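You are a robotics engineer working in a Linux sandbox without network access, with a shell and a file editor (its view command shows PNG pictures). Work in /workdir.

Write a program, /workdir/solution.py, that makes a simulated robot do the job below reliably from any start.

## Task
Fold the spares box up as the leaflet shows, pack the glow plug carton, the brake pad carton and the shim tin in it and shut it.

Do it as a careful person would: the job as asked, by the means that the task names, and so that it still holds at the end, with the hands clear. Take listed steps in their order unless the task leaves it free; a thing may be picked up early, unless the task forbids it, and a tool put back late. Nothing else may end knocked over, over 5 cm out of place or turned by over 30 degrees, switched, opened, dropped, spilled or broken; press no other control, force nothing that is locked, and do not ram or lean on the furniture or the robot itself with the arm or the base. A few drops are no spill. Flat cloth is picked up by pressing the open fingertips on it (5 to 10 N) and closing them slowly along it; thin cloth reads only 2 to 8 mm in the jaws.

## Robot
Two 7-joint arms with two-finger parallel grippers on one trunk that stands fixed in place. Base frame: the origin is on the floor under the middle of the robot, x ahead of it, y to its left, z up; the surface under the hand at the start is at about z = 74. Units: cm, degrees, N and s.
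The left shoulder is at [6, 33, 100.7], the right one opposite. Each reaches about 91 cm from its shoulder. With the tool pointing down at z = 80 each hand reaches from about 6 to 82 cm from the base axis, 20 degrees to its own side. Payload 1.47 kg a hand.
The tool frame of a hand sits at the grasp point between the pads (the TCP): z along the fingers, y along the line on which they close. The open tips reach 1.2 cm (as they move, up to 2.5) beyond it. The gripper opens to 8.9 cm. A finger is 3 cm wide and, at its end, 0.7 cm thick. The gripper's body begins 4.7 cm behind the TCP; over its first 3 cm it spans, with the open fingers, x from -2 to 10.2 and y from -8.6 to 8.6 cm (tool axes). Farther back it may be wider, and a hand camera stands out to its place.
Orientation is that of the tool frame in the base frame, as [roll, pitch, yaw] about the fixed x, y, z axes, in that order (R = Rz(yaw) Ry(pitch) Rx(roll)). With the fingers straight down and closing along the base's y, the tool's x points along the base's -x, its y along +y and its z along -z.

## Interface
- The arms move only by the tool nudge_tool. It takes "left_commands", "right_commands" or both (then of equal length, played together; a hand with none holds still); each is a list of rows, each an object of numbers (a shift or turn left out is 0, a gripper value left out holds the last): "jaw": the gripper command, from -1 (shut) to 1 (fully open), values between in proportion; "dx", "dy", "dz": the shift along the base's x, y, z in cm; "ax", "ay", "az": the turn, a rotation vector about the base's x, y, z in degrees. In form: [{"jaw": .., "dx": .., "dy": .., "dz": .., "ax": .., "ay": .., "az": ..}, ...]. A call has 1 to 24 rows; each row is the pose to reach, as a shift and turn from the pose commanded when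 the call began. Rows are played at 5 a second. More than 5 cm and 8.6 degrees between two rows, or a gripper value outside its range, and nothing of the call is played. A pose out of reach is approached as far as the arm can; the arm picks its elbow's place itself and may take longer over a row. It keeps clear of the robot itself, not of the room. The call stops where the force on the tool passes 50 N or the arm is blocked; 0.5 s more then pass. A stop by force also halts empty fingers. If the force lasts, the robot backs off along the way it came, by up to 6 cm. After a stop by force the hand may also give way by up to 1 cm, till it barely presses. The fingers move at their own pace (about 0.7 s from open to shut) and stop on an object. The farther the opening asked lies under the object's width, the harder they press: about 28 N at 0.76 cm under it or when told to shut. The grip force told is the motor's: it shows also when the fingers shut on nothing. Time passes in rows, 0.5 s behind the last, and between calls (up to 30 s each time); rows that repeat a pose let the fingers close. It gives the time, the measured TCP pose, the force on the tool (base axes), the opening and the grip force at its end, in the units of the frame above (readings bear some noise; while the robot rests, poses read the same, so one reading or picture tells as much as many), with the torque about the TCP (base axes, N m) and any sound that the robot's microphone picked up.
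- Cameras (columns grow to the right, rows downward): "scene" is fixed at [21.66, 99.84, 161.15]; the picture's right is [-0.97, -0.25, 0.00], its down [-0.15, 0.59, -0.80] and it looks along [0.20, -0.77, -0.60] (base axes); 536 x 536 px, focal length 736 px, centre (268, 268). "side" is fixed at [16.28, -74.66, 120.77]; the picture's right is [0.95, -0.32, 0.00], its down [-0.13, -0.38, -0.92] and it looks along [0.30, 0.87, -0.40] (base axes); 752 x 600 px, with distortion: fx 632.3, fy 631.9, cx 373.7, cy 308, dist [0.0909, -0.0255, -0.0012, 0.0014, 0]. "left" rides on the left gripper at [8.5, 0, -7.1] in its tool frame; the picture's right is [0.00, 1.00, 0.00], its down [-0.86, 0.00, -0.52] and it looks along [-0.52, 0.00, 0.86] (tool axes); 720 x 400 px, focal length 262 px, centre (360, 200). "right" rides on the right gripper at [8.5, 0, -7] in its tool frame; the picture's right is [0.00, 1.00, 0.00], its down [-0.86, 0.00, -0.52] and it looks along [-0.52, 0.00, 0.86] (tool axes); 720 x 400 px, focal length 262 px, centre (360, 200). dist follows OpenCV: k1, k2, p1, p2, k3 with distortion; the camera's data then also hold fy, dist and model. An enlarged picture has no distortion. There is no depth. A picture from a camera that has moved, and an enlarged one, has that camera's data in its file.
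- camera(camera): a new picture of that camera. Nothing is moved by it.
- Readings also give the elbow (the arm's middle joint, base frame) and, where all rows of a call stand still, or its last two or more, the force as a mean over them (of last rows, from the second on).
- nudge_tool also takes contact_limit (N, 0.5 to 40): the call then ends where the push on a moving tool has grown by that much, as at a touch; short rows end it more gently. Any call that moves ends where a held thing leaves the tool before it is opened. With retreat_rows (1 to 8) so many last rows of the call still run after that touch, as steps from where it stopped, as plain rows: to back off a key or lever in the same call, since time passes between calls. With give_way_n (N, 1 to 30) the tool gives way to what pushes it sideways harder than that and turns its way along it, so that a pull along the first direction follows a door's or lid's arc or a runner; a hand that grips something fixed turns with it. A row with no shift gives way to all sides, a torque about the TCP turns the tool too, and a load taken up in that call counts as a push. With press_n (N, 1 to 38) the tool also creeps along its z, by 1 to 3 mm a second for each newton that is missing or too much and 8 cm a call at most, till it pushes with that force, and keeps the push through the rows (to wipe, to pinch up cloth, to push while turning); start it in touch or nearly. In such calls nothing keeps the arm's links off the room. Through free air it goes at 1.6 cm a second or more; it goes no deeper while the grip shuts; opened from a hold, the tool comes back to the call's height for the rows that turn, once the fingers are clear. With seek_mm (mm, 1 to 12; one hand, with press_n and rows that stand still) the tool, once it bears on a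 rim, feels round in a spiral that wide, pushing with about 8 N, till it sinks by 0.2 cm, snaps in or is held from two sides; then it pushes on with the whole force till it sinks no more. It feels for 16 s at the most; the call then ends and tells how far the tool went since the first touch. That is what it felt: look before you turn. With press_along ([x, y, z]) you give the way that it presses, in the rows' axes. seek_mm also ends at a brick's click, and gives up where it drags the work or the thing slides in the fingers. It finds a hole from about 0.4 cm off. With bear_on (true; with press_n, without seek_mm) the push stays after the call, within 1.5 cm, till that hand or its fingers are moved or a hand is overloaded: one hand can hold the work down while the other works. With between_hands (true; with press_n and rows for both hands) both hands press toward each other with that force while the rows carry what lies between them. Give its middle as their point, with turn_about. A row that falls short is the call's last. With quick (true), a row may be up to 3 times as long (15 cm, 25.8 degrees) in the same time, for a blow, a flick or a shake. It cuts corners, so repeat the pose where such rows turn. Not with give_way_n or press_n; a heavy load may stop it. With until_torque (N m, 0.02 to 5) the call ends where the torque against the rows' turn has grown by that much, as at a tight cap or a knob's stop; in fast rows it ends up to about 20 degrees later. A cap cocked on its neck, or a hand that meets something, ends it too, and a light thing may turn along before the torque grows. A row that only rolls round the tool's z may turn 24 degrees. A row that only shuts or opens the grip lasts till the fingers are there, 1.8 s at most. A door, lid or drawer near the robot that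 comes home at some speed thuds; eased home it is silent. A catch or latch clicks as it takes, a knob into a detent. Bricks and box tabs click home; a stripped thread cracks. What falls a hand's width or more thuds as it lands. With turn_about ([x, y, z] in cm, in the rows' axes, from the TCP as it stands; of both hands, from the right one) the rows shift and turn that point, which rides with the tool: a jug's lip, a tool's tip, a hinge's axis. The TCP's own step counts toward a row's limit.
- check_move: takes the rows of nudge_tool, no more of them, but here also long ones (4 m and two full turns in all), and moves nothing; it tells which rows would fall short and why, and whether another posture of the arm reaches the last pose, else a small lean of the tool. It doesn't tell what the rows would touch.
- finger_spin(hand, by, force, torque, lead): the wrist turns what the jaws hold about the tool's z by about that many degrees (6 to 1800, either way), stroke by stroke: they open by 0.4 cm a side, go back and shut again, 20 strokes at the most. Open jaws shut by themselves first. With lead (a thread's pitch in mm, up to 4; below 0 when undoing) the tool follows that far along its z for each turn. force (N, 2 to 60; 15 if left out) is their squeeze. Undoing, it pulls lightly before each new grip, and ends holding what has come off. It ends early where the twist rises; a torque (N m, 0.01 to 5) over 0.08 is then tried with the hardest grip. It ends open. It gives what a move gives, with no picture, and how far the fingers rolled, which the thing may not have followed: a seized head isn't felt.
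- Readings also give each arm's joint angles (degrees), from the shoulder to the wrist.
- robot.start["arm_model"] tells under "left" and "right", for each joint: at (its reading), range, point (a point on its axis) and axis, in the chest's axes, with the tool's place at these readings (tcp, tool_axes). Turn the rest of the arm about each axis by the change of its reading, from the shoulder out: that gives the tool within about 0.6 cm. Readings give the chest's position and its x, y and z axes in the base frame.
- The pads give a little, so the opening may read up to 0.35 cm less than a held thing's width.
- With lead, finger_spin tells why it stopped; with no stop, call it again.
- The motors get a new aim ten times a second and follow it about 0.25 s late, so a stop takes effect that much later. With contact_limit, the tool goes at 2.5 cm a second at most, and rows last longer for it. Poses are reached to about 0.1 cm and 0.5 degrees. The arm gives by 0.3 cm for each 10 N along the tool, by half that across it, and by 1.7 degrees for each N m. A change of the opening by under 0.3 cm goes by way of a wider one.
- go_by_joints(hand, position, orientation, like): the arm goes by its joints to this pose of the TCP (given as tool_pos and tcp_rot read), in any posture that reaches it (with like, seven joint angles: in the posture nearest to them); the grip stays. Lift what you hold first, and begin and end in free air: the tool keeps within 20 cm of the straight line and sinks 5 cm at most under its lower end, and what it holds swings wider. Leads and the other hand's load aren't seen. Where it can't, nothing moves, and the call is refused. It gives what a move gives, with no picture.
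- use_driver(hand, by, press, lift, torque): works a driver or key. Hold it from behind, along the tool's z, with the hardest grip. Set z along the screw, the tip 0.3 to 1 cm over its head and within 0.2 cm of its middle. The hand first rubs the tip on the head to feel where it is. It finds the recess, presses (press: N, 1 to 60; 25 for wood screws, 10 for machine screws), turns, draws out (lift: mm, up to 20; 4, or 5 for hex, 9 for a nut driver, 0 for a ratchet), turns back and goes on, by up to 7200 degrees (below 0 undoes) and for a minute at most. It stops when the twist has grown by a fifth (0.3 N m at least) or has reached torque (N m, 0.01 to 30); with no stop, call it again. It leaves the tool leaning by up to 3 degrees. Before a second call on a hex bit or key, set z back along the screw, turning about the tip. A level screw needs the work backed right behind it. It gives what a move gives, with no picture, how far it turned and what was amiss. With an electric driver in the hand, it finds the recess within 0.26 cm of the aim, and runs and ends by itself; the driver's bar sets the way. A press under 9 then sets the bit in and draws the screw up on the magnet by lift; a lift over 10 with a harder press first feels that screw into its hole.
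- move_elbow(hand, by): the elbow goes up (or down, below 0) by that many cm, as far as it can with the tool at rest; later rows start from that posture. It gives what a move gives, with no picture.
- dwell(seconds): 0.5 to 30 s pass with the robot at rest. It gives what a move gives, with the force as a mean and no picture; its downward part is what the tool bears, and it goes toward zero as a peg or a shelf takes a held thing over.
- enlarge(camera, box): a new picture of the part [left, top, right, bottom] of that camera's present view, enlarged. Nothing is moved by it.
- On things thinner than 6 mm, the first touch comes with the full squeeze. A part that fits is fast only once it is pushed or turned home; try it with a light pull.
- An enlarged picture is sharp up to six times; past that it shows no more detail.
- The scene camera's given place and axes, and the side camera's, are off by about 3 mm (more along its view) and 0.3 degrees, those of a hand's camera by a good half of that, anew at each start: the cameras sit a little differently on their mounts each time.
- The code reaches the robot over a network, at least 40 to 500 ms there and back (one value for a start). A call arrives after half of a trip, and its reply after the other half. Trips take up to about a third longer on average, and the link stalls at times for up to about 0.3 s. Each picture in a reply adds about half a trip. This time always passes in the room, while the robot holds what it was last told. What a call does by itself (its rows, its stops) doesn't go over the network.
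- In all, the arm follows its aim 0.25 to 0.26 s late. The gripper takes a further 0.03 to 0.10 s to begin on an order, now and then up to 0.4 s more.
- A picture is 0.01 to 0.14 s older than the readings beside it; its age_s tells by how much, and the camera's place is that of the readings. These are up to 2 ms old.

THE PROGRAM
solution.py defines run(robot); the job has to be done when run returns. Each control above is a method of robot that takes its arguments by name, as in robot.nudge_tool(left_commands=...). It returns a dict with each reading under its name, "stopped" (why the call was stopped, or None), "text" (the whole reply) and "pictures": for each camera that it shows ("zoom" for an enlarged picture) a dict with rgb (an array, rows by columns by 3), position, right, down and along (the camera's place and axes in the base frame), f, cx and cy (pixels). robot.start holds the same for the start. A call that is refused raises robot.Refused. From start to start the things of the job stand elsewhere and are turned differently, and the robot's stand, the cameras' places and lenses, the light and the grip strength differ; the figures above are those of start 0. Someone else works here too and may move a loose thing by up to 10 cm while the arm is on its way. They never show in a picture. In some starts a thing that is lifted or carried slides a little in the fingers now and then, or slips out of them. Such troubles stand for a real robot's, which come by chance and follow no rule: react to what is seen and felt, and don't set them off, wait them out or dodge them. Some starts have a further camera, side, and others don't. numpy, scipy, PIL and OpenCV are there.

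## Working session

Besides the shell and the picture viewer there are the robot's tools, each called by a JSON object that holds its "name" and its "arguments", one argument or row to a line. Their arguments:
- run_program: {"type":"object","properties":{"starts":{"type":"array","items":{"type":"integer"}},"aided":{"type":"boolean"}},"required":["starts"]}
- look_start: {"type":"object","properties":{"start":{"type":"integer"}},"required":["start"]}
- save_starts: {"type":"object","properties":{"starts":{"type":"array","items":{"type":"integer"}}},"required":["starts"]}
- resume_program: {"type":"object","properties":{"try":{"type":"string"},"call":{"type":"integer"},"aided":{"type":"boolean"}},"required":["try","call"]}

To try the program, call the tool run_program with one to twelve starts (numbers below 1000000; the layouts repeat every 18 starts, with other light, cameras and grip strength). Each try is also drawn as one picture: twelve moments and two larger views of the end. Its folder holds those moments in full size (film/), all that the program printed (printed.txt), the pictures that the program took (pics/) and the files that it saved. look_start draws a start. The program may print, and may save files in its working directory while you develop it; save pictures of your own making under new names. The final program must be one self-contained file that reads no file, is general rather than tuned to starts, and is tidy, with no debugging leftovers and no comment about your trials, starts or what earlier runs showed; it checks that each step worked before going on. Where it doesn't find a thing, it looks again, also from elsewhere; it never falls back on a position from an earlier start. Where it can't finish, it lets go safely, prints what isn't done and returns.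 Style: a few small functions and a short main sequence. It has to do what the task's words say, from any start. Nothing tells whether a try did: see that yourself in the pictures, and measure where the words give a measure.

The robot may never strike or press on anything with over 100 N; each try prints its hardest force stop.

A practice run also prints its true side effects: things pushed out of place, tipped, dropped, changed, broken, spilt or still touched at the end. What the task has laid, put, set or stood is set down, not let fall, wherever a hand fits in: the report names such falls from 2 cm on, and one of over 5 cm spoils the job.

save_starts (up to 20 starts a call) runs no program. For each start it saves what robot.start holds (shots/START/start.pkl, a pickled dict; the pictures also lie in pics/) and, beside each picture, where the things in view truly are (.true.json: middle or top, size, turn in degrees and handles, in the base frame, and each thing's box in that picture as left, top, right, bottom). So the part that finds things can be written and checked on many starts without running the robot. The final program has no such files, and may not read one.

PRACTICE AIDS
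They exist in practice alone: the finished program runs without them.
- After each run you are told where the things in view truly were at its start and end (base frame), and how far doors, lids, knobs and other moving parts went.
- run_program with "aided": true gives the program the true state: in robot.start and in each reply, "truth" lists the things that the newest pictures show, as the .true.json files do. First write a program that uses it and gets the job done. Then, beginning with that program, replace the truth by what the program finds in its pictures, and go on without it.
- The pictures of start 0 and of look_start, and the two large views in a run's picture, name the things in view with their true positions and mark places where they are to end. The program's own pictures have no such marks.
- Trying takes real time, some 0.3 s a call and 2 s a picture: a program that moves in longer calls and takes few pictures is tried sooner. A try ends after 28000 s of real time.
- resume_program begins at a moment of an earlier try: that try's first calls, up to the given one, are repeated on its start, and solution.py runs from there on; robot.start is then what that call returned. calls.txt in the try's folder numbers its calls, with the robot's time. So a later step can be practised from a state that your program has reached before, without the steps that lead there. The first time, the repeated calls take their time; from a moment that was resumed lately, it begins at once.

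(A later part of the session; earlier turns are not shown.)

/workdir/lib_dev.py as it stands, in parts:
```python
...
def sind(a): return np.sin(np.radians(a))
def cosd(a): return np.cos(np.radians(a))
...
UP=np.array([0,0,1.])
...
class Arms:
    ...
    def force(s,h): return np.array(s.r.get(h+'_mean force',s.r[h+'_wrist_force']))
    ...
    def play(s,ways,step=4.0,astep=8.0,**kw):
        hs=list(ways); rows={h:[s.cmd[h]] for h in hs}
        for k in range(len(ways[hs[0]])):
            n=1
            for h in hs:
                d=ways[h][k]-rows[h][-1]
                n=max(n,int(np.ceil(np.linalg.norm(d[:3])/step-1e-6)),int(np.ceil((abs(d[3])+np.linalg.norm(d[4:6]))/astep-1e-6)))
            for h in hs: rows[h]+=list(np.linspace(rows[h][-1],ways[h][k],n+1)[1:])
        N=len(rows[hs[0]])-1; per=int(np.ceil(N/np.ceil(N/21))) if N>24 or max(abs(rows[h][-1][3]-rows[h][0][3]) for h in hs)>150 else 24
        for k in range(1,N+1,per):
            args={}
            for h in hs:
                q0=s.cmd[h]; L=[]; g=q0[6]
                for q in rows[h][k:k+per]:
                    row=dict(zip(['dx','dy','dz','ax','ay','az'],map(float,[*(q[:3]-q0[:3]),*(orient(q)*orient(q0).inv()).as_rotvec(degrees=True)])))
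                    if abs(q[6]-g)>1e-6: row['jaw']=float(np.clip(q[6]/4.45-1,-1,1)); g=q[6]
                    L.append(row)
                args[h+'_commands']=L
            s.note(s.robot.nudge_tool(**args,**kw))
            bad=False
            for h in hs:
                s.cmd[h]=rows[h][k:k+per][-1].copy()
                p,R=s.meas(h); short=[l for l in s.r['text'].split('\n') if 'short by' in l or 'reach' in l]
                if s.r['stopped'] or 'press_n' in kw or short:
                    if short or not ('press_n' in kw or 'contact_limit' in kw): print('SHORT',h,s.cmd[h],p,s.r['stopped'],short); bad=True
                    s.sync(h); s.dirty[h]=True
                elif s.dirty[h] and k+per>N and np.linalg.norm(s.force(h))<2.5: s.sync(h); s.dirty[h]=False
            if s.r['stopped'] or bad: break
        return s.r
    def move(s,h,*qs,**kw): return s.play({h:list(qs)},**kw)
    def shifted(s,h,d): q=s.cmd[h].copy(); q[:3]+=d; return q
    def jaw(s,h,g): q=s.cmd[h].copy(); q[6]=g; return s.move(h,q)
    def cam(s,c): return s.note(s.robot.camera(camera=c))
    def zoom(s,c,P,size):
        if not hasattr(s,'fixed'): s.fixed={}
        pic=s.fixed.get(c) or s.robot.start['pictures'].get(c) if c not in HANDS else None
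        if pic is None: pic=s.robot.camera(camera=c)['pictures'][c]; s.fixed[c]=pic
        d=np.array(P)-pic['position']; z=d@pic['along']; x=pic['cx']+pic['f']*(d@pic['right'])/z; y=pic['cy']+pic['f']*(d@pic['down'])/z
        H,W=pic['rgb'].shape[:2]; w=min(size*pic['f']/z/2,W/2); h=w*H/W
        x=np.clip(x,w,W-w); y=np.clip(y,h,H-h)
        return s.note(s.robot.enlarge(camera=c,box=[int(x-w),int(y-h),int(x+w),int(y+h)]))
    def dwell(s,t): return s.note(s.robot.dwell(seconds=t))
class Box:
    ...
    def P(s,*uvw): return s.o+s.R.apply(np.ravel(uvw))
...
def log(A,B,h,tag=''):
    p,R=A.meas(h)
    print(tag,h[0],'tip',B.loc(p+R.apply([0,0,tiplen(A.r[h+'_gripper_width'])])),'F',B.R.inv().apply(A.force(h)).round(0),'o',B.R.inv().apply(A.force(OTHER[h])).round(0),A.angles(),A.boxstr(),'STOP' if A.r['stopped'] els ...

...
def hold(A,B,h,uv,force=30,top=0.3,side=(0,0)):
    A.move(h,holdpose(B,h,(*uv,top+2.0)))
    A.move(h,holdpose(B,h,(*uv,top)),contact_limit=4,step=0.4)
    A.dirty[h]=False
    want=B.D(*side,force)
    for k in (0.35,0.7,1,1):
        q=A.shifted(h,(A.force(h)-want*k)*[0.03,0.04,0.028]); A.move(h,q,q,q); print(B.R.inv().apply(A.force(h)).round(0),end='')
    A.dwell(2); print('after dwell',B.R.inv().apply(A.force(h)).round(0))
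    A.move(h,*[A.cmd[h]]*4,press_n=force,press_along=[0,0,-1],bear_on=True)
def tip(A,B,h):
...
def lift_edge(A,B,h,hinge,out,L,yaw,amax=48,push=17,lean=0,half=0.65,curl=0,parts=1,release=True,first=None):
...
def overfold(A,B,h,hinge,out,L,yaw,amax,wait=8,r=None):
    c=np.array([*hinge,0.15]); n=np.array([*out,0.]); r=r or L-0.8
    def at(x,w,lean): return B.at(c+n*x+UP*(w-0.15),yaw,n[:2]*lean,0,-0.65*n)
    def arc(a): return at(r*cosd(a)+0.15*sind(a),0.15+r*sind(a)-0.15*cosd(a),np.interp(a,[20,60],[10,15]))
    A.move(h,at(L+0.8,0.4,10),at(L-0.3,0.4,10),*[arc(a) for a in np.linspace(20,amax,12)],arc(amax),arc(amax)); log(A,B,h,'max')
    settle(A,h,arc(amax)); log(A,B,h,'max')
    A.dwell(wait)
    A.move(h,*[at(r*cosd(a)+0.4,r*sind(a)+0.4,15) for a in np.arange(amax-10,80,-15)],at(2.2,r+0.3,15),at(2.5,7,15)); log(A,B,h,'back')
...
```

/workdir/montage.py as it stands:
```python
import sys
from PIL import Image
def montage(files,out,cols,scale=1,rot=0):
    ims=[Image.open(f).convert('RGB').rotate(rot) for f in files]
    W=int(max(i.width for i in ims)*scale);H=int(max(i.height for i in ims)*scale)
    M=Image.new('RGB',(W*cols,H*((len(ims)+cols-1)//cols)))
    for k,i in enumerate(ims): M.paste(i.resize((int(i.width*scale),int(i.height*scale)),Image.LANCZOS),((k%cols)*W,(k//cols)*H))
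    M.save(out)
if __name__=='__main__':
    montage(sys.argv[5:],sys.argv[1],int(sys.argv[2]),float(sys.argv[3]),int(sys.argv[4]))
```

{"name": "resume_program", "arguments": {
  "try": "018_start0",
  "call": 64,
  "aided": true
}}

```text
start 0: the program ran to its end; ended at 176 s after 30 calls; force stops 0; side effects: spares box is still touched; spares box front is still touched; spares box roll is still touched; picture: runs/022_start0/film.png
truly, at the start (base frame, cm): spares box middle [42.0, -3.0, 74.1], turned -86.0 degrees; glow plug carton middle [30.9, 18.3, 74.9], turned -6.0 degrees; spares box inside top [42.2, -3.0, 74.3], turned -86.0 degrees; brake pad carton middle [39.6, 17.0, 74.9], turned -138.0 degrees; shim tin middle [38.9, -19.8, 74.9], turned -121.0 degrees; spares box right side middle [42.7, -12.8, 74.1], turned to 0.0 degrees (shut 90.0, open 0.0); spares box right back ear middle [52.0, -12.1, 74.1], turned to 0.0 degrees (shut 90.0, open 0.0); spares box right front ear middle [33.2, -13.4, 74.1], turned to -0.0 degrees (shut 90.0, open 0.0); spares box back wall middle [51.3, -2.4, 74.1], turned to -0.0 degrees (shut 90.0, open 0.0); spares box front wall middle [32.7, -3.7, 74.1], turned to -0.0 degrees (shut 90.0, open 0.0); spares box wall top middle [30.3, -3.8, 74.1], turned to -0.0 degrees (shut 90.0, open 0.0); spares box right lid wing middle [61.0, -10.5, 74.1], turned to 0.0 degrees (shut 90.0, open 0.0); spares box inner wall middle [27.8, -4.0, 74.1], turned to 0.0 degrees (shut 90.0, open 0.0); spares box lid middle [60.1, -1.8, 74.1], turned to 0.0 degrees (shut 90.0, open 0.0); spares box left side middle [41.4, 6.8, 74.1], turned to 0.0 degrees (shut 90.0, open 0.0); spares box left back ear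 middle [50.6, 7.4, 74.1], turned to 0.0 degrees (shut 90.0, open 0.0)
truly, at the end (base frame, cm): spares box middle [43.5, -3.0, 74.1], turned -84.0 degrees; glow plug carton middle [30.9, 18.3, 74.9], turned -6.0 degrees; spares box inside top [43.7, -3.0, 74.3], turned -84.0 degrees; brake pad carton middle [39.6, 17.0, 74.9], turned -138.0 degrees; shim tin middle [38.9, -19.8, 74.9], turned -121.0 degrees; spares box wall top middle [36.4, -3.7, 78.7], turned to 36.7 degrees (shut 90.0, open 0.0); spares box front wall middle [36.3, -3.7, 76.3], turned to 86.5 degrees (shut 90.0, open 0.0); spares box inner wall middle [38.3, -3.5, 80.1], turned to 25.3 degrees (shut 90.0, open 0.0); spares box left back ear middle [49.8, 3.2, 76.7], turned to 90.7 degrees (shut 90.0, open 0.0); spares box left side middle [42.8, 5.0, 76.3], turned to 80.4 degrees (shut 90.0, open 0.0); spares box left front ear middle [36.2, 1.7, 76.7], turned to 89.3 degrees (shut 90.0, open 0.0); spares box right front ear middle [37.3, -9.0, 76.7], turned to 90.4 degrees (shut 90.0, open 0.0); spares box back wall middle [52.8, -2.1, 74.1], turned to 0.3 degrees (shut 90.0, open 0.0); spares box right back ear middle [50.9, -7.9, 76.7], turned to 89.7 degrees (shut 90.0, open 0.0); spares box right side middle [44.3, -11.0, 76.3], turned to 80.2 degrees (shut 90.0, open 0.0); spares box lid middle [61.6, -1.2, 74.2], turned to -0.1 degrees (shut 90.0, open 0.0)
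truly, parts that move: spares box right side turns from 90 (shut) to 0 (open) degrees: 0 at the start, 0 to 80.3 on the way, 80.2 at the end; spares box right back ear turns from 90 (shut) to 0 (open) degrees: 0 at the start, 0 to 89.8 on the way, 89.7 at the end; spares box right front ear turns from 90 (shut) to 0 (open) degrees: -0 at the start, -0 to 90.4 on the way, 90.4 at the end; spares box back wall turns from 90 (shut) to 0 (open) degrees: -0 at the start, -0 to 0.3 on the way, 0.3 at the end; spares box front wall turns from 90 (shut) to 0 (open) degrees: -0 at the start, -0.3 to 86.8 on the way, 86.5 at the end; spares box wall top turns from 90 (shut) to 0 (open) degrees: -0 at the start, -0 to 71.3 on the way, 36.7 at the end; spares box right lid wing turns from 90 (shut) to 0 (open) degrees: 0 at the start, 0 to 0 on the way, 0 at the end; spares box inner wall turns from 90 (shut) to 0 (open) degrees: 0 at the start, 0 to 55.4 on the way, 25.3 at the end
[1. 1. 3.][-3.  4. 14.][-3.  3. 22.][-2.  3. 28.]after dwell [-3.  3. 27.]
hold l tip [3.02 2.43 1.03] F [-4.  4. 31.] o [ 0.  0. -0.] LS=80 RS=80 LF=88 RF=90 LB=91 RB=90 box 42.7,-3.0 -86 
edge r tip [-16.84  -0.02  -0.01] F [-10.   2.   8.] o [-3.  3. 30.]  box 42.7,-3.0 -86 
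lift 29 give 0.34 r tip [-16.34  -0.31   1.56] F [-12.  -1.   3.] o [-0.  2. 31.] FW=3 WT=8 IW=7 box 42.9,-3.1 -85 
lift 70 give 0.34 r tip [-14.13  -0.31   3.72] F [-9. -5. 11.] o [-0.  3. 30.] FW=-0 WT=10 IW=55 box 43.0,-3.1 -85 
rel r tip [-18.05  -0.21   4.08] F [ 0. -0.  0.] o [ 1.  2. 31.] WT=2 IW=24 box 43.0,-3.1 -85 
(-15, 0.7) r tip [-15.6   -0.03   0.23] F [-2. -0.  0.] o [-0.  1. 30.] FW=3 WT=5 IW=32 box 43.0,-3.1 -85 
(-13.3, 0.7) r tip [-14.03  -0.     0.33] F [-1.  1. -0.] o [ 0.  3. 30.] FW=8 WT=9 IW=41 box 43.0,-3.1 -85 
(-12.3, 0.8) r tip [-13.4   -0.09   0.3 ] F [-12.   0.   1.] o [ 1.  2. 30.] WT=12 IW=48 box 43.0,-3.1 -85 
(-11.6, 1.3) r tip [-12.94  -0.19   0.79] F [-15.  -2.   3.] o [ 3.  1. 30.] FW=13 box 43.2,-3.1 -85 
(-10.6, 2.1) r tip [-11.58  -0.25   1.67] F [-11.  -2.   4.] o [ 5.  1. 32.] FW=20 WT=61 IW=44 box 43.3,-3.1 -85 
(-9.4, 2.8) r tip [-10.87  -0.23   2.46] F [-19.  -4.  10.] o [ 6.  1. 31.] FW=32 WT=69 IW=30 box 43.3,-3.1 -85 
(-8.2, 3.2) r tip [-9.78 -0.16  3.25] F [-25. -11.  26.] o [ 6.  3. 32.] FW=47 WT=71 IW=26 box 43.5,-3.0 -84 
(-7.2, 3.4) r tip [-7.75  0.03  3.29] F [-3. -0.  3.] o [ 6.  2. 33.] LF=90 FW=87 WT=38 box 43.5,-3.0 -84
```

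```bash
cd /workdir
python3 - <<'E'
s=open('/workdir/lib_dev.py').read()
s=s.replace("; print(B.R.inv().apply(A.force(h)).round(0),end='')\n    A.dwell(2); print('after dwell',B.R.inv().apply(A.force(h)).round(0))\n","\n").replace("(0.35,0.7,1,1)","(0.45,0.9,1)")
open('/workdir/lib_dev.py','w').write(s)
E
cat > exp.py <<'E'

def run(robot):
    A=Arms(robot); A.cam('left'); A.cam('side'); B=Box(A)
    h='right'; s=-1; o='left'
    A.move(o,A.shifted(o,UP*2.5)); hold(A,B,o,(3.2,2.5),32,side=(3,0)); log(A,B,o,'hold')
    A.move(h,B.at((-17,0,7),s*90))
    B=Box(A)
    lift_edge(A,B,h,(-11.8,0),(-1,0),4.25,s*90,amax=70,push=19,first=10,parts=2)
    B=Box(A)
    def at(u,w,lean,gap,yaw=90): return B.at((u,0,w),s*yaw,(-lean,0),gap,(1.55*abs(cosd(yaw))+(gap/2+0.65)*sind(yaw),0,0))
    A.move(h,at(-17.0,4,12,0,140),at(-17.0,0.8,12,0,140))
    for p in [(-13.5,0.8,12,0,140),(-12.6,0.85,12,0,140),(-11.7,1.6,15,0,140),(-10.7,2.5,15,0,140),(-9.3,3.3,15,0,140),(-8.0,3.6,15,0,140),(-7.8,3.8,15,0,90),(-7.8,4,15,5),
              (-7.6,5.1,15,5),(-6.3,5.8,15,5),(-4.0,5.6,15,5),(-3.9,4.6,15,4.4),(-3.9,3,8,3.4),(-3.9,1.6,0,3.0),(-4.9,1.6,0,1.9),(-5.7,1.6,0,1.0),(-6.15,1.6,0,0)]:
        q=at(*p); A.move(h,q,q,step=0.5); log(A,B,h,str(p))
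        if p==(-3.9,3,8,3.4): A.zoom('side',B.P(-6,0,2),26)
    A.move(h,at(-4.2,1.6,0,4),at(-4.2,8,0,4)); log(A,B,h,'end')
    A.zoom('side',B.P(-6,0,2),26)
E
cat lib_dev.py exp.py > solution.py
```

```text
(no output)
```

{"name": "resume_program", "arguments": {
  "try": "018_start0",
  "call": 64,
  "aided": true
}}

```text
start 0: the program ran to its end; ended at 196 s after 39 calls; force stops 0; side effects: spares box is still touched; spares box inner is still touched; picture: runs/023_start0/film.png
truly, at the start (base frame, cm): spares box middle [42.0, -3.0, 74.1], turned -86.0 degrees; glow plug carton middle [30.9, 18.3, 74.9], turned -6.0 degrees; spares box inside top [42.2, -3.0, 74.3], turned -86.0 degrees; brake pad carton middle [39.6, 17.0, 74.9], turned -138.0 degrees; shim tin middle [38.9, -19.8, 74.9], turned -121.0 degrees; spares box right side middle [42.7, -12.8, 74.1], turned to 0.0 degrees (shut 90.0, open 0.0); spares box right back ear middle [52.0, -12.1, 74.1], turned to 0.0 degrees (shut 90.0, open 0.0); spares box right front ear middle [33.2, -13.4, 74.1], turned to -0.0 degrees (shut 90.0, open 0.0); spares box back wall middle [51.3, -2.4, 74.1], turned to -0.0 degrees (shut 90.0, open 0.0); spares box front wall middle [32.7, -3.7, 74.1], turned to -0.0 degrees (shut 90.0, open 0.0); spares box wall top middle [30.3, -3.8, 74.1], turned to -0.0 degrees (shut 90.0, open 0.0); spares box right lid wing middle [61.0, -10.5, 74.1], turned to 0.0 degrees (shut 90.0, open 0.0); spares box inner wall middle [27.8, -4.0, 74.1], turned to 0.0 degrees (shut 90.0, open 0.0); spares box lid middle [60.1, -1.8, 74.1], turned to 0.0 degrees (shut 90.0, open 0.0); spares box left side middle [41.4, 6.8, 74.1], turned to 0.0 degrees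 (shut 90.0, open 0.0); spares box left back ear middle [50.6, 7.4, 74.1], turned to 0.0 degrees (shut 90.0, open 0.0)
truly, at the end (base frame, cm): spares box middle [43.7, -3.1, 74.1], turned -84.0 degrees; glow plug carton middle [30.9, 18.3, 74.9], turned -6.0 degrees; spares box inside top [43.8, -3.1, 74.3], turned -84.0 degrees; brake pad carton middle [39.6, 17.0, 74.9], turned -138.0 degrees; shim tin middle [38.9, -19.8, 74.9], turned -121.0 degrees; spares box left back ear middle [49.8, 3.2, 76.7], turned to 90.7 degrees (shut 90.0, open 0.0); spares box inner wall middle [34.4, -4.1, 80.5], turned to 36.2 degrees (shut 90.0, open 0.0); spares box left side middle [42.8, 4.9, 76.3], turned to 78.7 degrees (shut 90.0, open 0.0); spares box wall top middle [34.1, -4.1, 78.1], turned to 5.3 degrees (shut 90.0, open 0.0); spares box back wall middle [52.9, -2.2, 74.1], turned to 0.3 degrees (shut 90.0, open 0.0); spares box front wall middle [35.4, -4.0, 76.0], turned to 58.4 degrees (shut 90.0, open 0.0); spares box right front ear middle [37.4, -9.2, 76.8], turned to 90.4 degrees (shut 90.0, open 0.0); spares box left front ear middle [36.3, 1.6, 76.8], turned to 88.6 degrees (shut 90.0, open 0.0); spares box right back ear middle [51.0, -8.1, 76.7], turned to 89.7 degrees (shut 90.0, open 0.0); spares box right side middle [44.5, -11.2, 76.3], turned to 79.1 degrees (shut 90.0, open 0.0); spares box lid middle [61.7, -1.3, 74.2], turned to -0.1 degrees (shut 90.0, open 0.0)
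truly, parts that move: spares box right side turns from 90 (shut) to 0 (open) degrees: 0 at the start, 0 to 80.3 on the way, 79.1 at the end; spares box right back ear turns from 90 (shut) to 0 (open) degrees: 0 at the start, 0 to 89.8 on the way, 89.7 at the end; spares box right front ear turns from 90 (shut) to 0 (open) degrees: -0 at the start, -0 to 117.2 on the way, 90.4 at the end; spares box back wall turns from 90 (shut) to 0 (open) degrees: -0 at the start, -0 to 0.3 on the way, 0.3 at the end; spares box front wall turns from 90 (shut) to 0 (open) degrees: -0 at the start, -0.3 to 94.1 on the way, 58.4 at the end; spares box wall top turns from 90 (shut) to 0 (open) degrees: -0 at the start, -1.7 to 17.3 on the way, 5.3 at the end; spares box right lid wing turns from 90 (shut) to 0 (open) degrees: 0 at the start, 0 to 0 on the way, 0 at the end; spares box inner wall turns from 90 (shut) to 0 (open) degrees: 0 at the start, -1.7 to 68 on the way, 36.2 at the end
0.01  -0.02] F [-10.   1.   7.] o [-4.  5. 31.]  box 42.8,-3.1 -86 
lift 29 give 0.40 r tip [-16.23  -0.33   1.45] F [-12.  -0.   2.] o [-0.  4. 30.] FW=2 WT=8 IW=8 box 43.1,-3.1 -85 
lift 70 give 0.40 r tip [-14.11  -0.3    3.7 ] F [-11.  -6.  12.] o [ 0.  3. 33.] FW=-0 WT=11 IW=53 box 43.2,-3.1 -85 
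rel r tip [-17.91  -0.08   4.28] F [ 0.  1. -0.] o [ 1.  2. 32.] WT=2 IW=22 box 43.2,-3.1 -85 
(-13.5, 0.8, 12, 0, 140) r tip [-15.05  -0.     0.5 ] F [-3.  1.  1.] o [ 0.  3. 33.] FW=4 WT=11 IW=44 box 43.2,-3.2 -85 
(-12.6, 0.85, 12, 0, 140) r tip [-14.24   0.03   0.51] F [-2. -0. -1.] o [-0.  3. 32.] FW=8 WT=13 IW=49 box 43.2,-3.2 -85 
(-11.7, 1.6, 15, 0, 140) r tip [-13.53  -0.04   1.17] F [-7.  1.  2.] o [-0.  3. 32.] FW=14 IW=47 box 43.2,-3.2 -85 
(-10.7, 2.5, 15, 0, 140) r tip [-12.97  -0.17   1.94] F [-18.  -2.   5.] o [ 3.  2. 30.] FW=23 IW=41 box 43.4,-3.2 -85 
(-9.3, 3.3, 15, 0, 140) r tip [-11.72  -0.21   3.18] F [-24.  -7.  19.] o [ 7.  1. 32.] FW=42 WT=11 IW=28 box 43.7,-3.1 -84 
(-8.0, 3.6, 15, 0, 140) r tip [-9.2  -0.04  4.56] F [ -9. -10.  29.] o [ 7.  1. 33.] FW=79 WT=-2 IW=-2 box 43.7,-3.1 -84 
(-7.8, 3.8, 15, 0, 90) r tip [-8.41 -0.11  3.55] F [-2.  1. -2.] o [ 6.  2. 32.] FW=83 WT=4 IW=12 box 43.7,-3.1 -84 
(-7.8, 4, 15, 5) r tip [-10.91   0.02   3.21] F [-2.  0. -1.] o [ 5.  1. 32.]  box 43.7,-3.1 -84 
(-7.6, 5.1, 15, 5) r tip [-10.59  -0.05   4.21] F [-2. -0.  0.] o [ 6.  1. 33.] FW=85 box 43.7,-3.1 -84 
(-6.3, 5.8, 15, 5) r tip [-9.23 -0.06  5.01] F [-3.  1.  1.] o [ 6.  2. 34.] LF=92 RF=92 FW=91 WT=8 IW=20 box 43.7,-3.1 -84 
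(-4.0, 5.6, 15, 5) r tip [-7.11 -0.05  4.81] F [-4.  1.  1.] o [ 6.  1. 33.] LF=117 RF=117 FW=94 WT=12 IW=30 box 43.7,-3.1 -84 
(-3.9, 4.6, 15, 4.4) r tip [-6.39  0.05  4.27] F [-0. -1.  7.] o [ 6.  1. 33.] LS=79 LF=111 RF=113 WT=16 IW=40 box 43.7,-3.1 -84 
(-3.9, 3, 8, 3.4) r tip [-5.94  0.06  3.11] F [1. 0. 7.] o [ 4.  2. 33.] LF=100 RF=100 FW=92 WT=14 IW=38 box 43.7,-3.1 -84 
(-3.9, 1.6, 0, 3.0) r tip [-5.77  0.07  2.25] F [-1.  1. 11.] o [ 6.  2. 33.] LF=94 RF=94 WT=17 IW=55 box 43.7,-3.1 -84 
(-4.9, 1.6, 0, 1.9) r tip [-6.21  0.06  2.18] F [1. 2. 8.] o [ 6.  2. 33.] LF=89 RF=90 FW=86 WT=16 IW=64 box 43.7,-3.1 -84 
(-5.7, 1.6, 0, 1.0) r tip [-6.51  0.05  2.13] F [-0. -0.  8.] o [ 5.  1. 33.] FW=82 IW=68 box 43.7,-3.1 -84 
(-6.15, 1.6, 0, 0) r tip [-6.52  0.05  2.13] F [1. 0. 9.] o [ 5.  1. 32.]  box 43.7,-3.1 -84 
end r tip [-6.84 -0.18  7.88] F [ 0. -0.  0.] o [ 5.  2. 33.] FW=59 WT=5 IW=36 box 43.7,-3.1 -84
```

```bash
cd /workdir && python3 montage.py tmp/a.png 2 1 0 $(ls runs/023_start0/pics/*zoom.png | tail -2)
```

```text
(no output)
```

View /workdir/tmp/a.png

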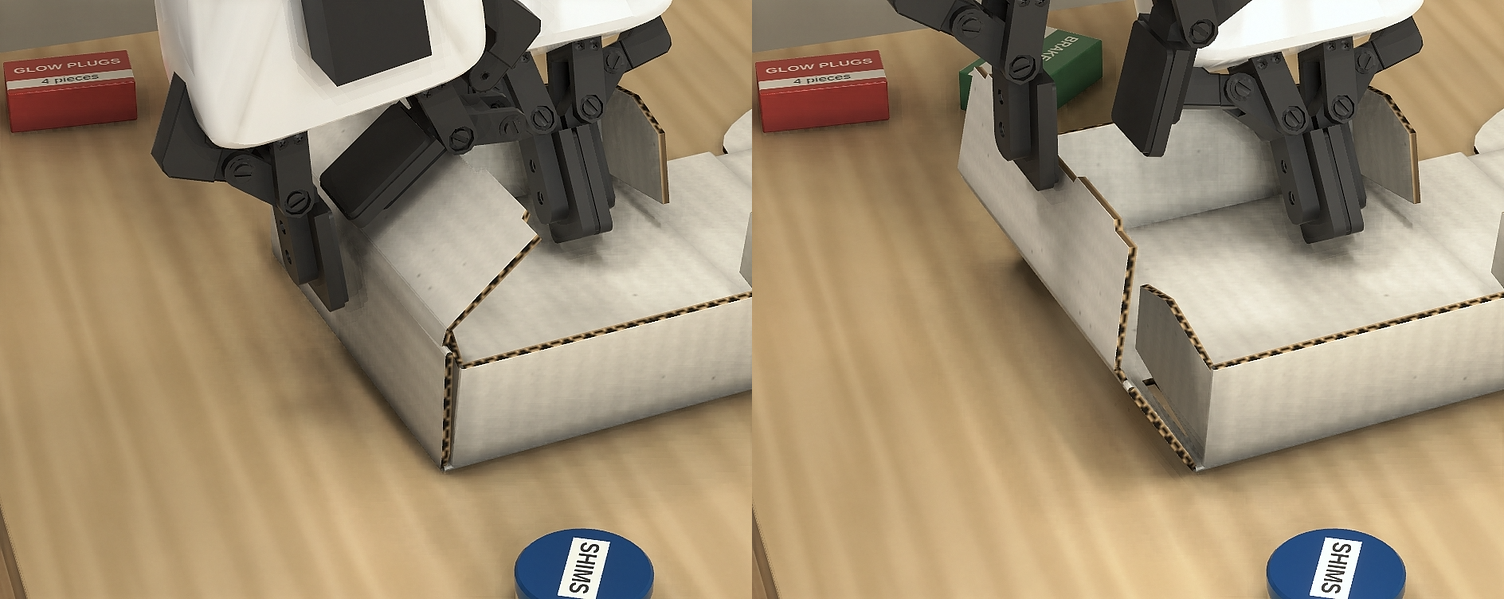

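```bash
cd /workdir
cat > exp.py <<'E'

def run(robot):
    A=Arms(robot); A.cam('left'); A.cam('side'); B=Box(A)
    h='right'; s=-1; o='left'
    A.move(o,A.shifted(o,UP*2.5)); hold(A,B,o,(3.4,2.5),32,side=(3,0)); log(A,B,o,'hold')
    A.move(h,B.at((-17,0,7),s*90))
    B=Box(A)
    lift_edge(A,B,h,(-11.8,0),(-1,0),4.25,s*90,amax=70,push=19,first=10,parts=1)
    B=Box(A)
    overfold(A,B,h,(-11.6,0),(-1,0),4.45,s*90,152,wait=5,r=3.2)
    def at(u,w,lean,gap): return B.at((u,0,w),s*90,(-lean,0),gap,(-gap/2,0,0))
    A.move(h,at(-13.3,7,20,5.5),at(-13.3,0.35,20,5.5))
    for p in [(-11.7,0.35,20,5.5),(-11.2,1.2,20,5.5),(-10.6,2.1,20,5.5),(-9.8,2.8,20,5.5),(-8.9,3.3,20,5.5),(-7.2,3.9,22,5.5),(-7.2,3.9,25,3.8),
              (-7.2,3.2,15,3.5),(-7.2,2.3,5,3),(-7.2,1.6,0,2.2),(-7.25,1.4,0,1.4),(-6.8,1.4,0,0)]:
        q=at(*p); A.move(h,q,q,step=0.5); log(A,B,h,str(p[:2]))
        if p[2:] in((25,3.8),(5,3),(0,0)): A.zoom('side',B.P(-6,0,2),26)
    A.move(h,at(-8.3,1.6,0,3),at(-8.3,8,0,3)); log(A,B,h,'end')
    A.zoom('side',B.P(-6,0,2),26)
E
cat lib_dev.py exp.py > solution.py
```

```text
(no output)
```

{"name": "resume_program", "arguments": {
  "try": "018_start0",
  "call": 64,
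  "aided": true
}}

```text
start 0: the program ran to its end; ended at 194 s after 39 calls; force stops 0; side effects: spares box is still touched; picture: runs/024_start0/film.png
truly, at the start (base frame, cm): spares box middle [42.0, -3.0, 74.1], turned -86.0 degrees; glow plug carton middle [30.9, 18.3, 74.9], turned -6.0 degrees; spares box inside top [42.2, -3.0, 74.3], turned -86.0 degrees; brake pad carton middle [39.6, 17.0, 74.9], turned -138.0 degrees; shim tin middle [38.9, -19.8, 74.9], turned -121.0 degrees; spares box right side middle [42.7, -12.8, 74.1], turned to 0.0 degrees (shut 90.0, open 0.0); spares box right back ear middle [52.0, -12.1, 74.1], turned to 0.0 degrees (shut 90.0, open 0.0); spares box right front ear middle [33.2, -13.4, 74.1], turned to -0.0 degrees (shut 90.0, open 0.0); spares box back wall middle [51.3, -2.4, 74.1], turned to -0.0 degrees (shut 90.0, open 0.0); spares box front wall middle [32.7, -3.7, 74.1], turned to -0.0 degrees (shut 90.0, open 0.0); spares box wall top middle [30.3, -3.8, 74.1], turned to -0.0 degrees (shut 90.0, open 0.0); spares box right lid wing middle [61.0, -10.5, 74.1], turned to 0.0 degrees (shut 90.0, open 0.0); spares box inner wall middle [27.8, -4.0, 74.1], turned to 0.0 degrees (shut 90.0, open 0.0); spares box lid middle [60.1, -1.8, 74.1], turned to 0.0 degrees (shut 90.0, open 0.0); spares box left side middle [41.4, 6.8, 74.1], turned to 0.0 degrees (shut 90.0, open 0.0); spares box left back ear middle [50.6, 7.4, 74.1], turned to 0.0 degrees (shut 90.0, open 0.0)
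truly, at the end (base frame, cm): spares box middle [43.5, -3.1, 74.1], turned -84.0 degrees; glow plug carton middle [30.9, 18.3, 74.9], turned -6.0 degrees; spares box inside top [43.7, -3.1, 74.3], turned -84.0 degrees; brake pad carton middle [39.6, 17.0, 74.9], turned -138.0 degrees; shim tin middle [38.9, -19.8, 74.9], turned -121.0 degrees; spares box left back ear middle [49.8, 3.1, 76.6], turned to 90.7 degrees (shut 90.0, open 0.0); spares box left side middle [42.8, 4.8, 76.3], turned to 80.6 degrees (shut 90.0, open 0.0); spares box inner wall middle [35.5, -3.9, 79.0], turned to 83.5 degrees (shut 90.0, open 0.0); spares box wall top middle [33.6, -4.1, 77.8], turned to 22.9 degrees (shut 90.0, open 0.0); spares box back wall middle [52.8, -2.2, 74.1], turned to 0.3 degrees (shut 90.0, open 0.0); spares box front wall middle [35.0, -4.0, 75.8], turned to 51.1 degrees (shut 90.0, open 0.0); spares box left front ear middle [36.1, 1.5, 76.7], turned to 87.6 degrees (shut 90.0, open 0.0); spares box right front ear middle [37.1, -9.1, 76.7], turned to 87.6 degrees (shut 90.0, open 0.0); spares box right back ear middle [50.9, -8.0, 76.7], turned to 89.7 degrees (shut 90.0, open 0.0); spares box right side middle [44.3, -11.1, 76.3], turned to 80.5 degrees (shut 90.0, open 0.0); spares box lid middle [61.6, -1.4, 74.2], turned to -0.2 degrees (shut 90.0, open 0.0)
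truly, parts that move: spares box right side turns from 90 (shut) to 0 (open) degrees: 0 at the start, 0 to 87 on the way, 80.5 at the end; spares box right back ear turns from 90 (shut) to 0 (open) degrees: 0 at the start, 0 to 89.8 on the way, 89.7 at the end; spares box right front ear turns from 90 (shut) to 0 (open) degrees: -0 at the start, -0 to 91.5 on the way, 87.6 at the end; spares box back wall turns from 90 (shut) to 0 (open) degrees: -0 at the start, -0 to 0.3 on the way, 0.3 at the end; spares box front wall turns from 90 (shut) to 0 (open) degrees: -0 at the start, -0.2 to 90.7 on the way, 51.1 at the end; spares box wall top turns from 90 (shut) to 0 (open) degrees: -0 at the start, -0 to 52.8 on the way, 22.9 at the end; spares box right lid wing turns from 90 (shut) to 0 (open) degrees: 0 at the start, 0 to 0 on the way, 0 at the end; spares box inner wall turns from 90 (shut) to 0 (open) degrees: 0 at the start, 0 to 141.5 on the way, 83.5 at the end
hold l tip [3.35 2.44 1.01] F [-6.  6. 31.] o [ 0.  0. -0.] LS=80 RS=80 LF=88 RF=90 LB=91 RB=90 box 42.7,-3.0 -86 
edge r tip [-16.75   0.05   0.  ] F [-10.   0.   7.] o [-4.  4. 31.]  box 42.8,-3.0 -86 
lift 70 give 0.44 r tip [-14.06  -0.27   3.72] F [-11.  -5.  11.] o [ 1.  2. 30.] WT=14 IW=49 box 43.2,-3.1 -85 
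rel r tip [-17.88  -0.02   4.37] F [-0. -0. -1.] o [ 1.  2. 31.] WT=4 IW=20 box 43.2,-3.1 -85 
max r tip [-9.51 -0.1   1.71] F [-3.  0.  2.] o [ 4.  3. 32.] WT=15 IW=138 box 43.6,-3.1 -85 
max r tip [-9.47 -0.01  1.56] F [-1. -1.  2.] o [ 4.  4. 32.] IW=141 box 43.6,-3.1 -85 
back r tip [-14.49  -0.     6.71] F [ 1.  0. -1.] o [ 5.  2. 32.] WT=6 IW=83 box 43.6,-3.1 -85 
(-11.7, 0.35) r tip [-9.27 -0.02  1.17] F [-3. -1. -1.] o [ 5.  1. 30.]  box 43.6,-3.1 -85 
(-11.2, 1.2) r tip [-9.1  -0.02  1.82] F [-8.  2. -0.] o [ 4.  1. 31.] FW=8 box 43.6,-3.1 -85 
(-10.6, 2.1) r tip [-8.73 -0.04  2.78] F [-14.   1.   2.] o [ 5.  1. 31.] FW=18 WT=9 IW=85 box 43.6,-3.1 -84 
(-9.8, 2.8) r tip [-8.06 -0.11  3.65] F [-18.  -3.   9.] o [ 6.  1. 31.] FW=31 WT=11 IW=88 box 43.7,-3.1 -84 
(-8.9, 3.3) r tip [-6.33 -0.09  4.26] F [-3. -0.  0.] o [ 6.  1. 32.] FW=58 WT=8 IW=83 box 43.7,-3.1 -84 
(-7.2, 3.9) r tip [-4.68 -0.01  4.77] F [-2.  1. -2.] o [ 5.  1. 31.] FW=82 box 43.7,-3.1 -84 
(-7.2, 3.9) r tip [-5.55  0.04  4.68] F [-2. -1.  0.] o [ 6.  1. 31.] IW=86 box 43.7,-3.1 -84 
SHORT right [ 37.09  -3.63  79.98 -85.     1.31 -14.94   3.5 ] [37.19 -3.54 80.22] stopped in row 3 (right hand): the held thing left the tool; the commanded pose is now the measured one []
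(-7.2, 3.2) r tip [-5.39  0.08  3.91] F [0. 1. 1.] o [ 6.  1. 32.] FW=84 IW=101 box 43.7,-3.1 -84 STOP
SHORT right [ 37.3   -3.62  78.86 -85.     0.44  -4.98   3.  ] [37.39 -3.55 79.46] stopped in row 4 (right hand): the held thing left the tool; the commanded pose is now the measured one []
(-7.2, 2.3) r tip [-5.46  0.06  3.05] F [1. 0. 0.] o [ 6.  1. 31.] LS=84 RS=84 FW=89 WT=10 IW=117 box 43.7,-3.1 -84 STOP
(-7.2, 1.6) r tip [-5.63  0.07  2.69] F [-2. -5. 22.] o [ 6.  1. 32.] WT=21 IW=119 box 43.7,-3.1 -84 
(-7.25, 1.4) r tip [-5.98  0.11  2.08] F [ 4. -2. 11.] o [ 6.  2. 32.] LS=86 RS=86 WT=35 IW=122 box 43.6,-3.1 -84 
(-6.8, 1.4) r tip [-6.38  0.1   1.68] F [4. 1. 3.] o [ 5.  1. 32.] LF=90 FW=91 WT=52 box 43.6,-3.1 -84 
end r tip [-6.48  0.    8.  ] F [ 0.  0. -1.] o [ 5.  1. 33.] LS=81 RS=80 LF=88 RF=88 FW=51 WT=23 IW=84 box 43.5,-3.1 -84
```

```bash
cd /workdir
python3 montage.py tmp/a.png 2 1 0 $(ls runs/024_start0/pics/*zoom.png | tail -4)
```

```text
(no output)
```

View /workdir/tmp/a.png

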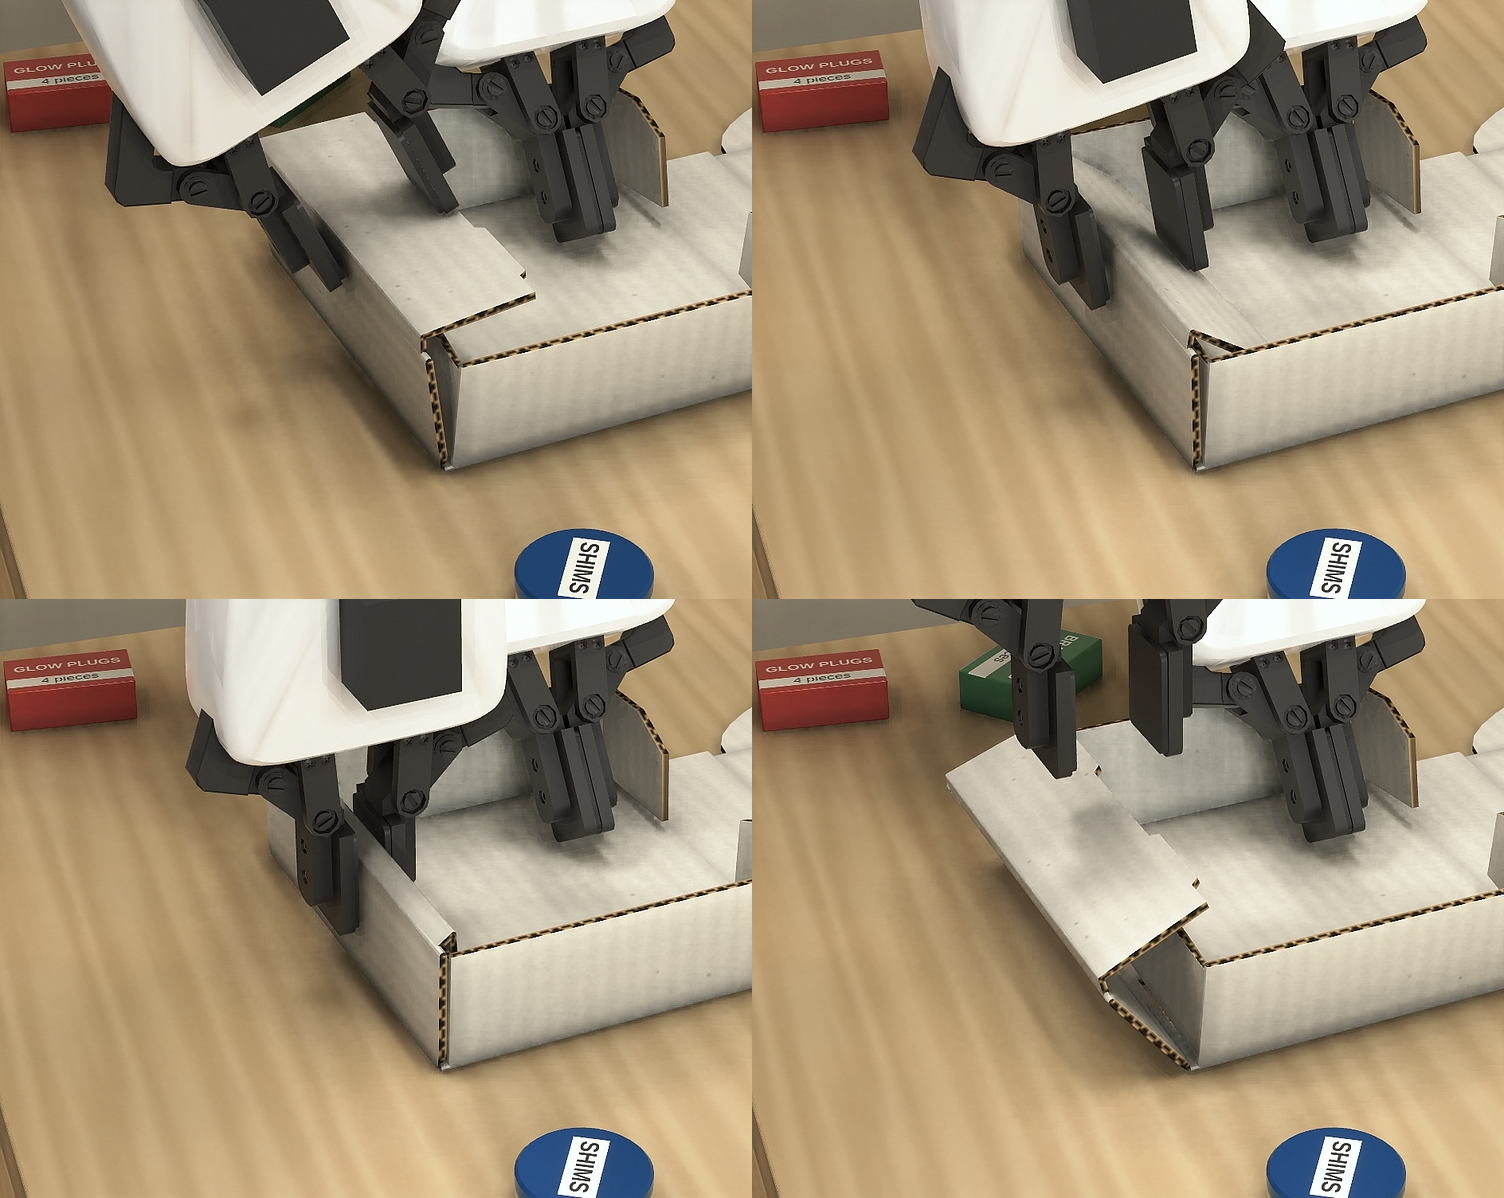

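```bash
cd /workdir && sed -n 60,90p runs/024_start0/calls.txt | tr '\n' ';'; wc -l runs/024_start0/calls.txt; grep -n "play" -A0 lib_dev.py | head -3
python3 - <<'E'
s=open('/workdir/lib_dev.py').read()
s=s.replace("    def move(s,h,*qs,**kw): return s.play({h:list(qs)},**kw)","""    def move(s,h,*qs,**kw):
        r=s.play({h:list(qs)},**kw)
        for i in range(3):
            if r['stopped'] and 'left the tool' in r['stopped']: r=s.play({h:[qs[-1]]},**kw)
        return r""")
s=s.replace("print('SHORT',h,s.cmd[h],p,s.r['stopped'],short)","print('SHORT',h,str(s.r['stopped'])[:90],short)")
open('/workdir/lib_dev.py','w').write(s)
E
```

```text
60 132.7 s dwell;61 134.7 s nudge_tool;62 135.7 s nudge_tool;63 135.8 s camera;64 135.9 s enlarge;65 136.1 s camera;66 136.2 s camera;67 137.2 s nudge_tool;68 138.0 s nudge_tool;69 139.6 s nudge_tool;70 140.8 s nudge_tool;71 142.0 s nudge_tool;72 143.2 s nudge_tool;73 144.5 s nudge_tool;74 147.7 s nudge_tool;75 149.0 s nudge_tool;76 150.7 s nudge_tool;77 151.7 s nudge_tool;78 153.7 s nudge_tool;79 158.1 s nudge_tool;80 159.9 s nudge_tool;81 163.9 s nudge_tool;82 164.9 s nudge_tool;83 170.4 s dwell;84 172.6 s nudge_tool;85 173.8 s nudge_tool;86 175.4 s nudge_tool;87 176.6 s nudge_tool;88 178.0 s nudge_tool;89 179.4 s nudge_tool;90 181.3 s nudge_tool;103 runs/024_start0/calls.txt
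43:    def play(s,ways,step=4.0,astep=8.0,**kw):
--
72:    def move(s,h,*qs,**kw): return s.play({h:list(qs)},**kw)
```

```bash
cd /workdir && cat > exp.py <<'E'

def run(robot):
    A=Arms(robot); A.cam('left'); A.cam('side'); B=Box(A)
    h='right'; s=-1; o='left'
    def lead(u,w,lean=15): return B.at((u,0,w),s*90,(-lean,0),0,(0.65,0,0))
    A.move(h,lead(-17,4),lead(-17,0.5))
    for p in [(-15.3,0.5),(-13.5,1.0),(-12.3,1.6),(-11.3,2.2),(-10.3,2.5),(-9.6,2.2),(-9.5,1.6),(-9.5,1.2)]:
        q=lead(*p); A.move(h,q,q,step=0.5); log(A,B,h,str(p))
    A.dwell(5)
    A.move(h,lead(-10.5,2.6),lead(-12.5,3.5),lead(-14.5,7)); log(A,B,h,'back')
    def at(u,w,lean,gap): return B.at((u,0,w),s*90,(-lean,0),gap,(-gap/2,0,0))
    A.move(h,at(-13.3,7,20,5.5),at(-13.3,0.35,20,5.5))
    for p in [(-11.7,0.35,20,5.5),(-11.2,1.2,20,5.5),(-10.7,2.3,20,5.5),(-9.9,3.1,20,5.5),(-8.9,3.5,20,5.5),(-7.1,3.7,22,5.5),(-7.1,3.7,25,3.8),
              (-7.1,3.2,15,3.5),(-7.2,2.3,5,3),(-7.2,1.8,0,2.2),(-7.25,1.6,0,1.4),(-6.8,1.4,0,0)]:
        q=at(*p); A.move(h,q,q,step=0.5); log(A,B,h,str(p[:2]))
    print(A.r['text'][-400:])
    A.move(h,at(-8.3,1.6,0,3),at(-8.3,8,0,3)); log(A,B,h,'end')
    A.zoom('side',B.P(-6,0,2),26)
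E
cat lib_dev.py exp.py > solution.py
```

```text
(no output)
```

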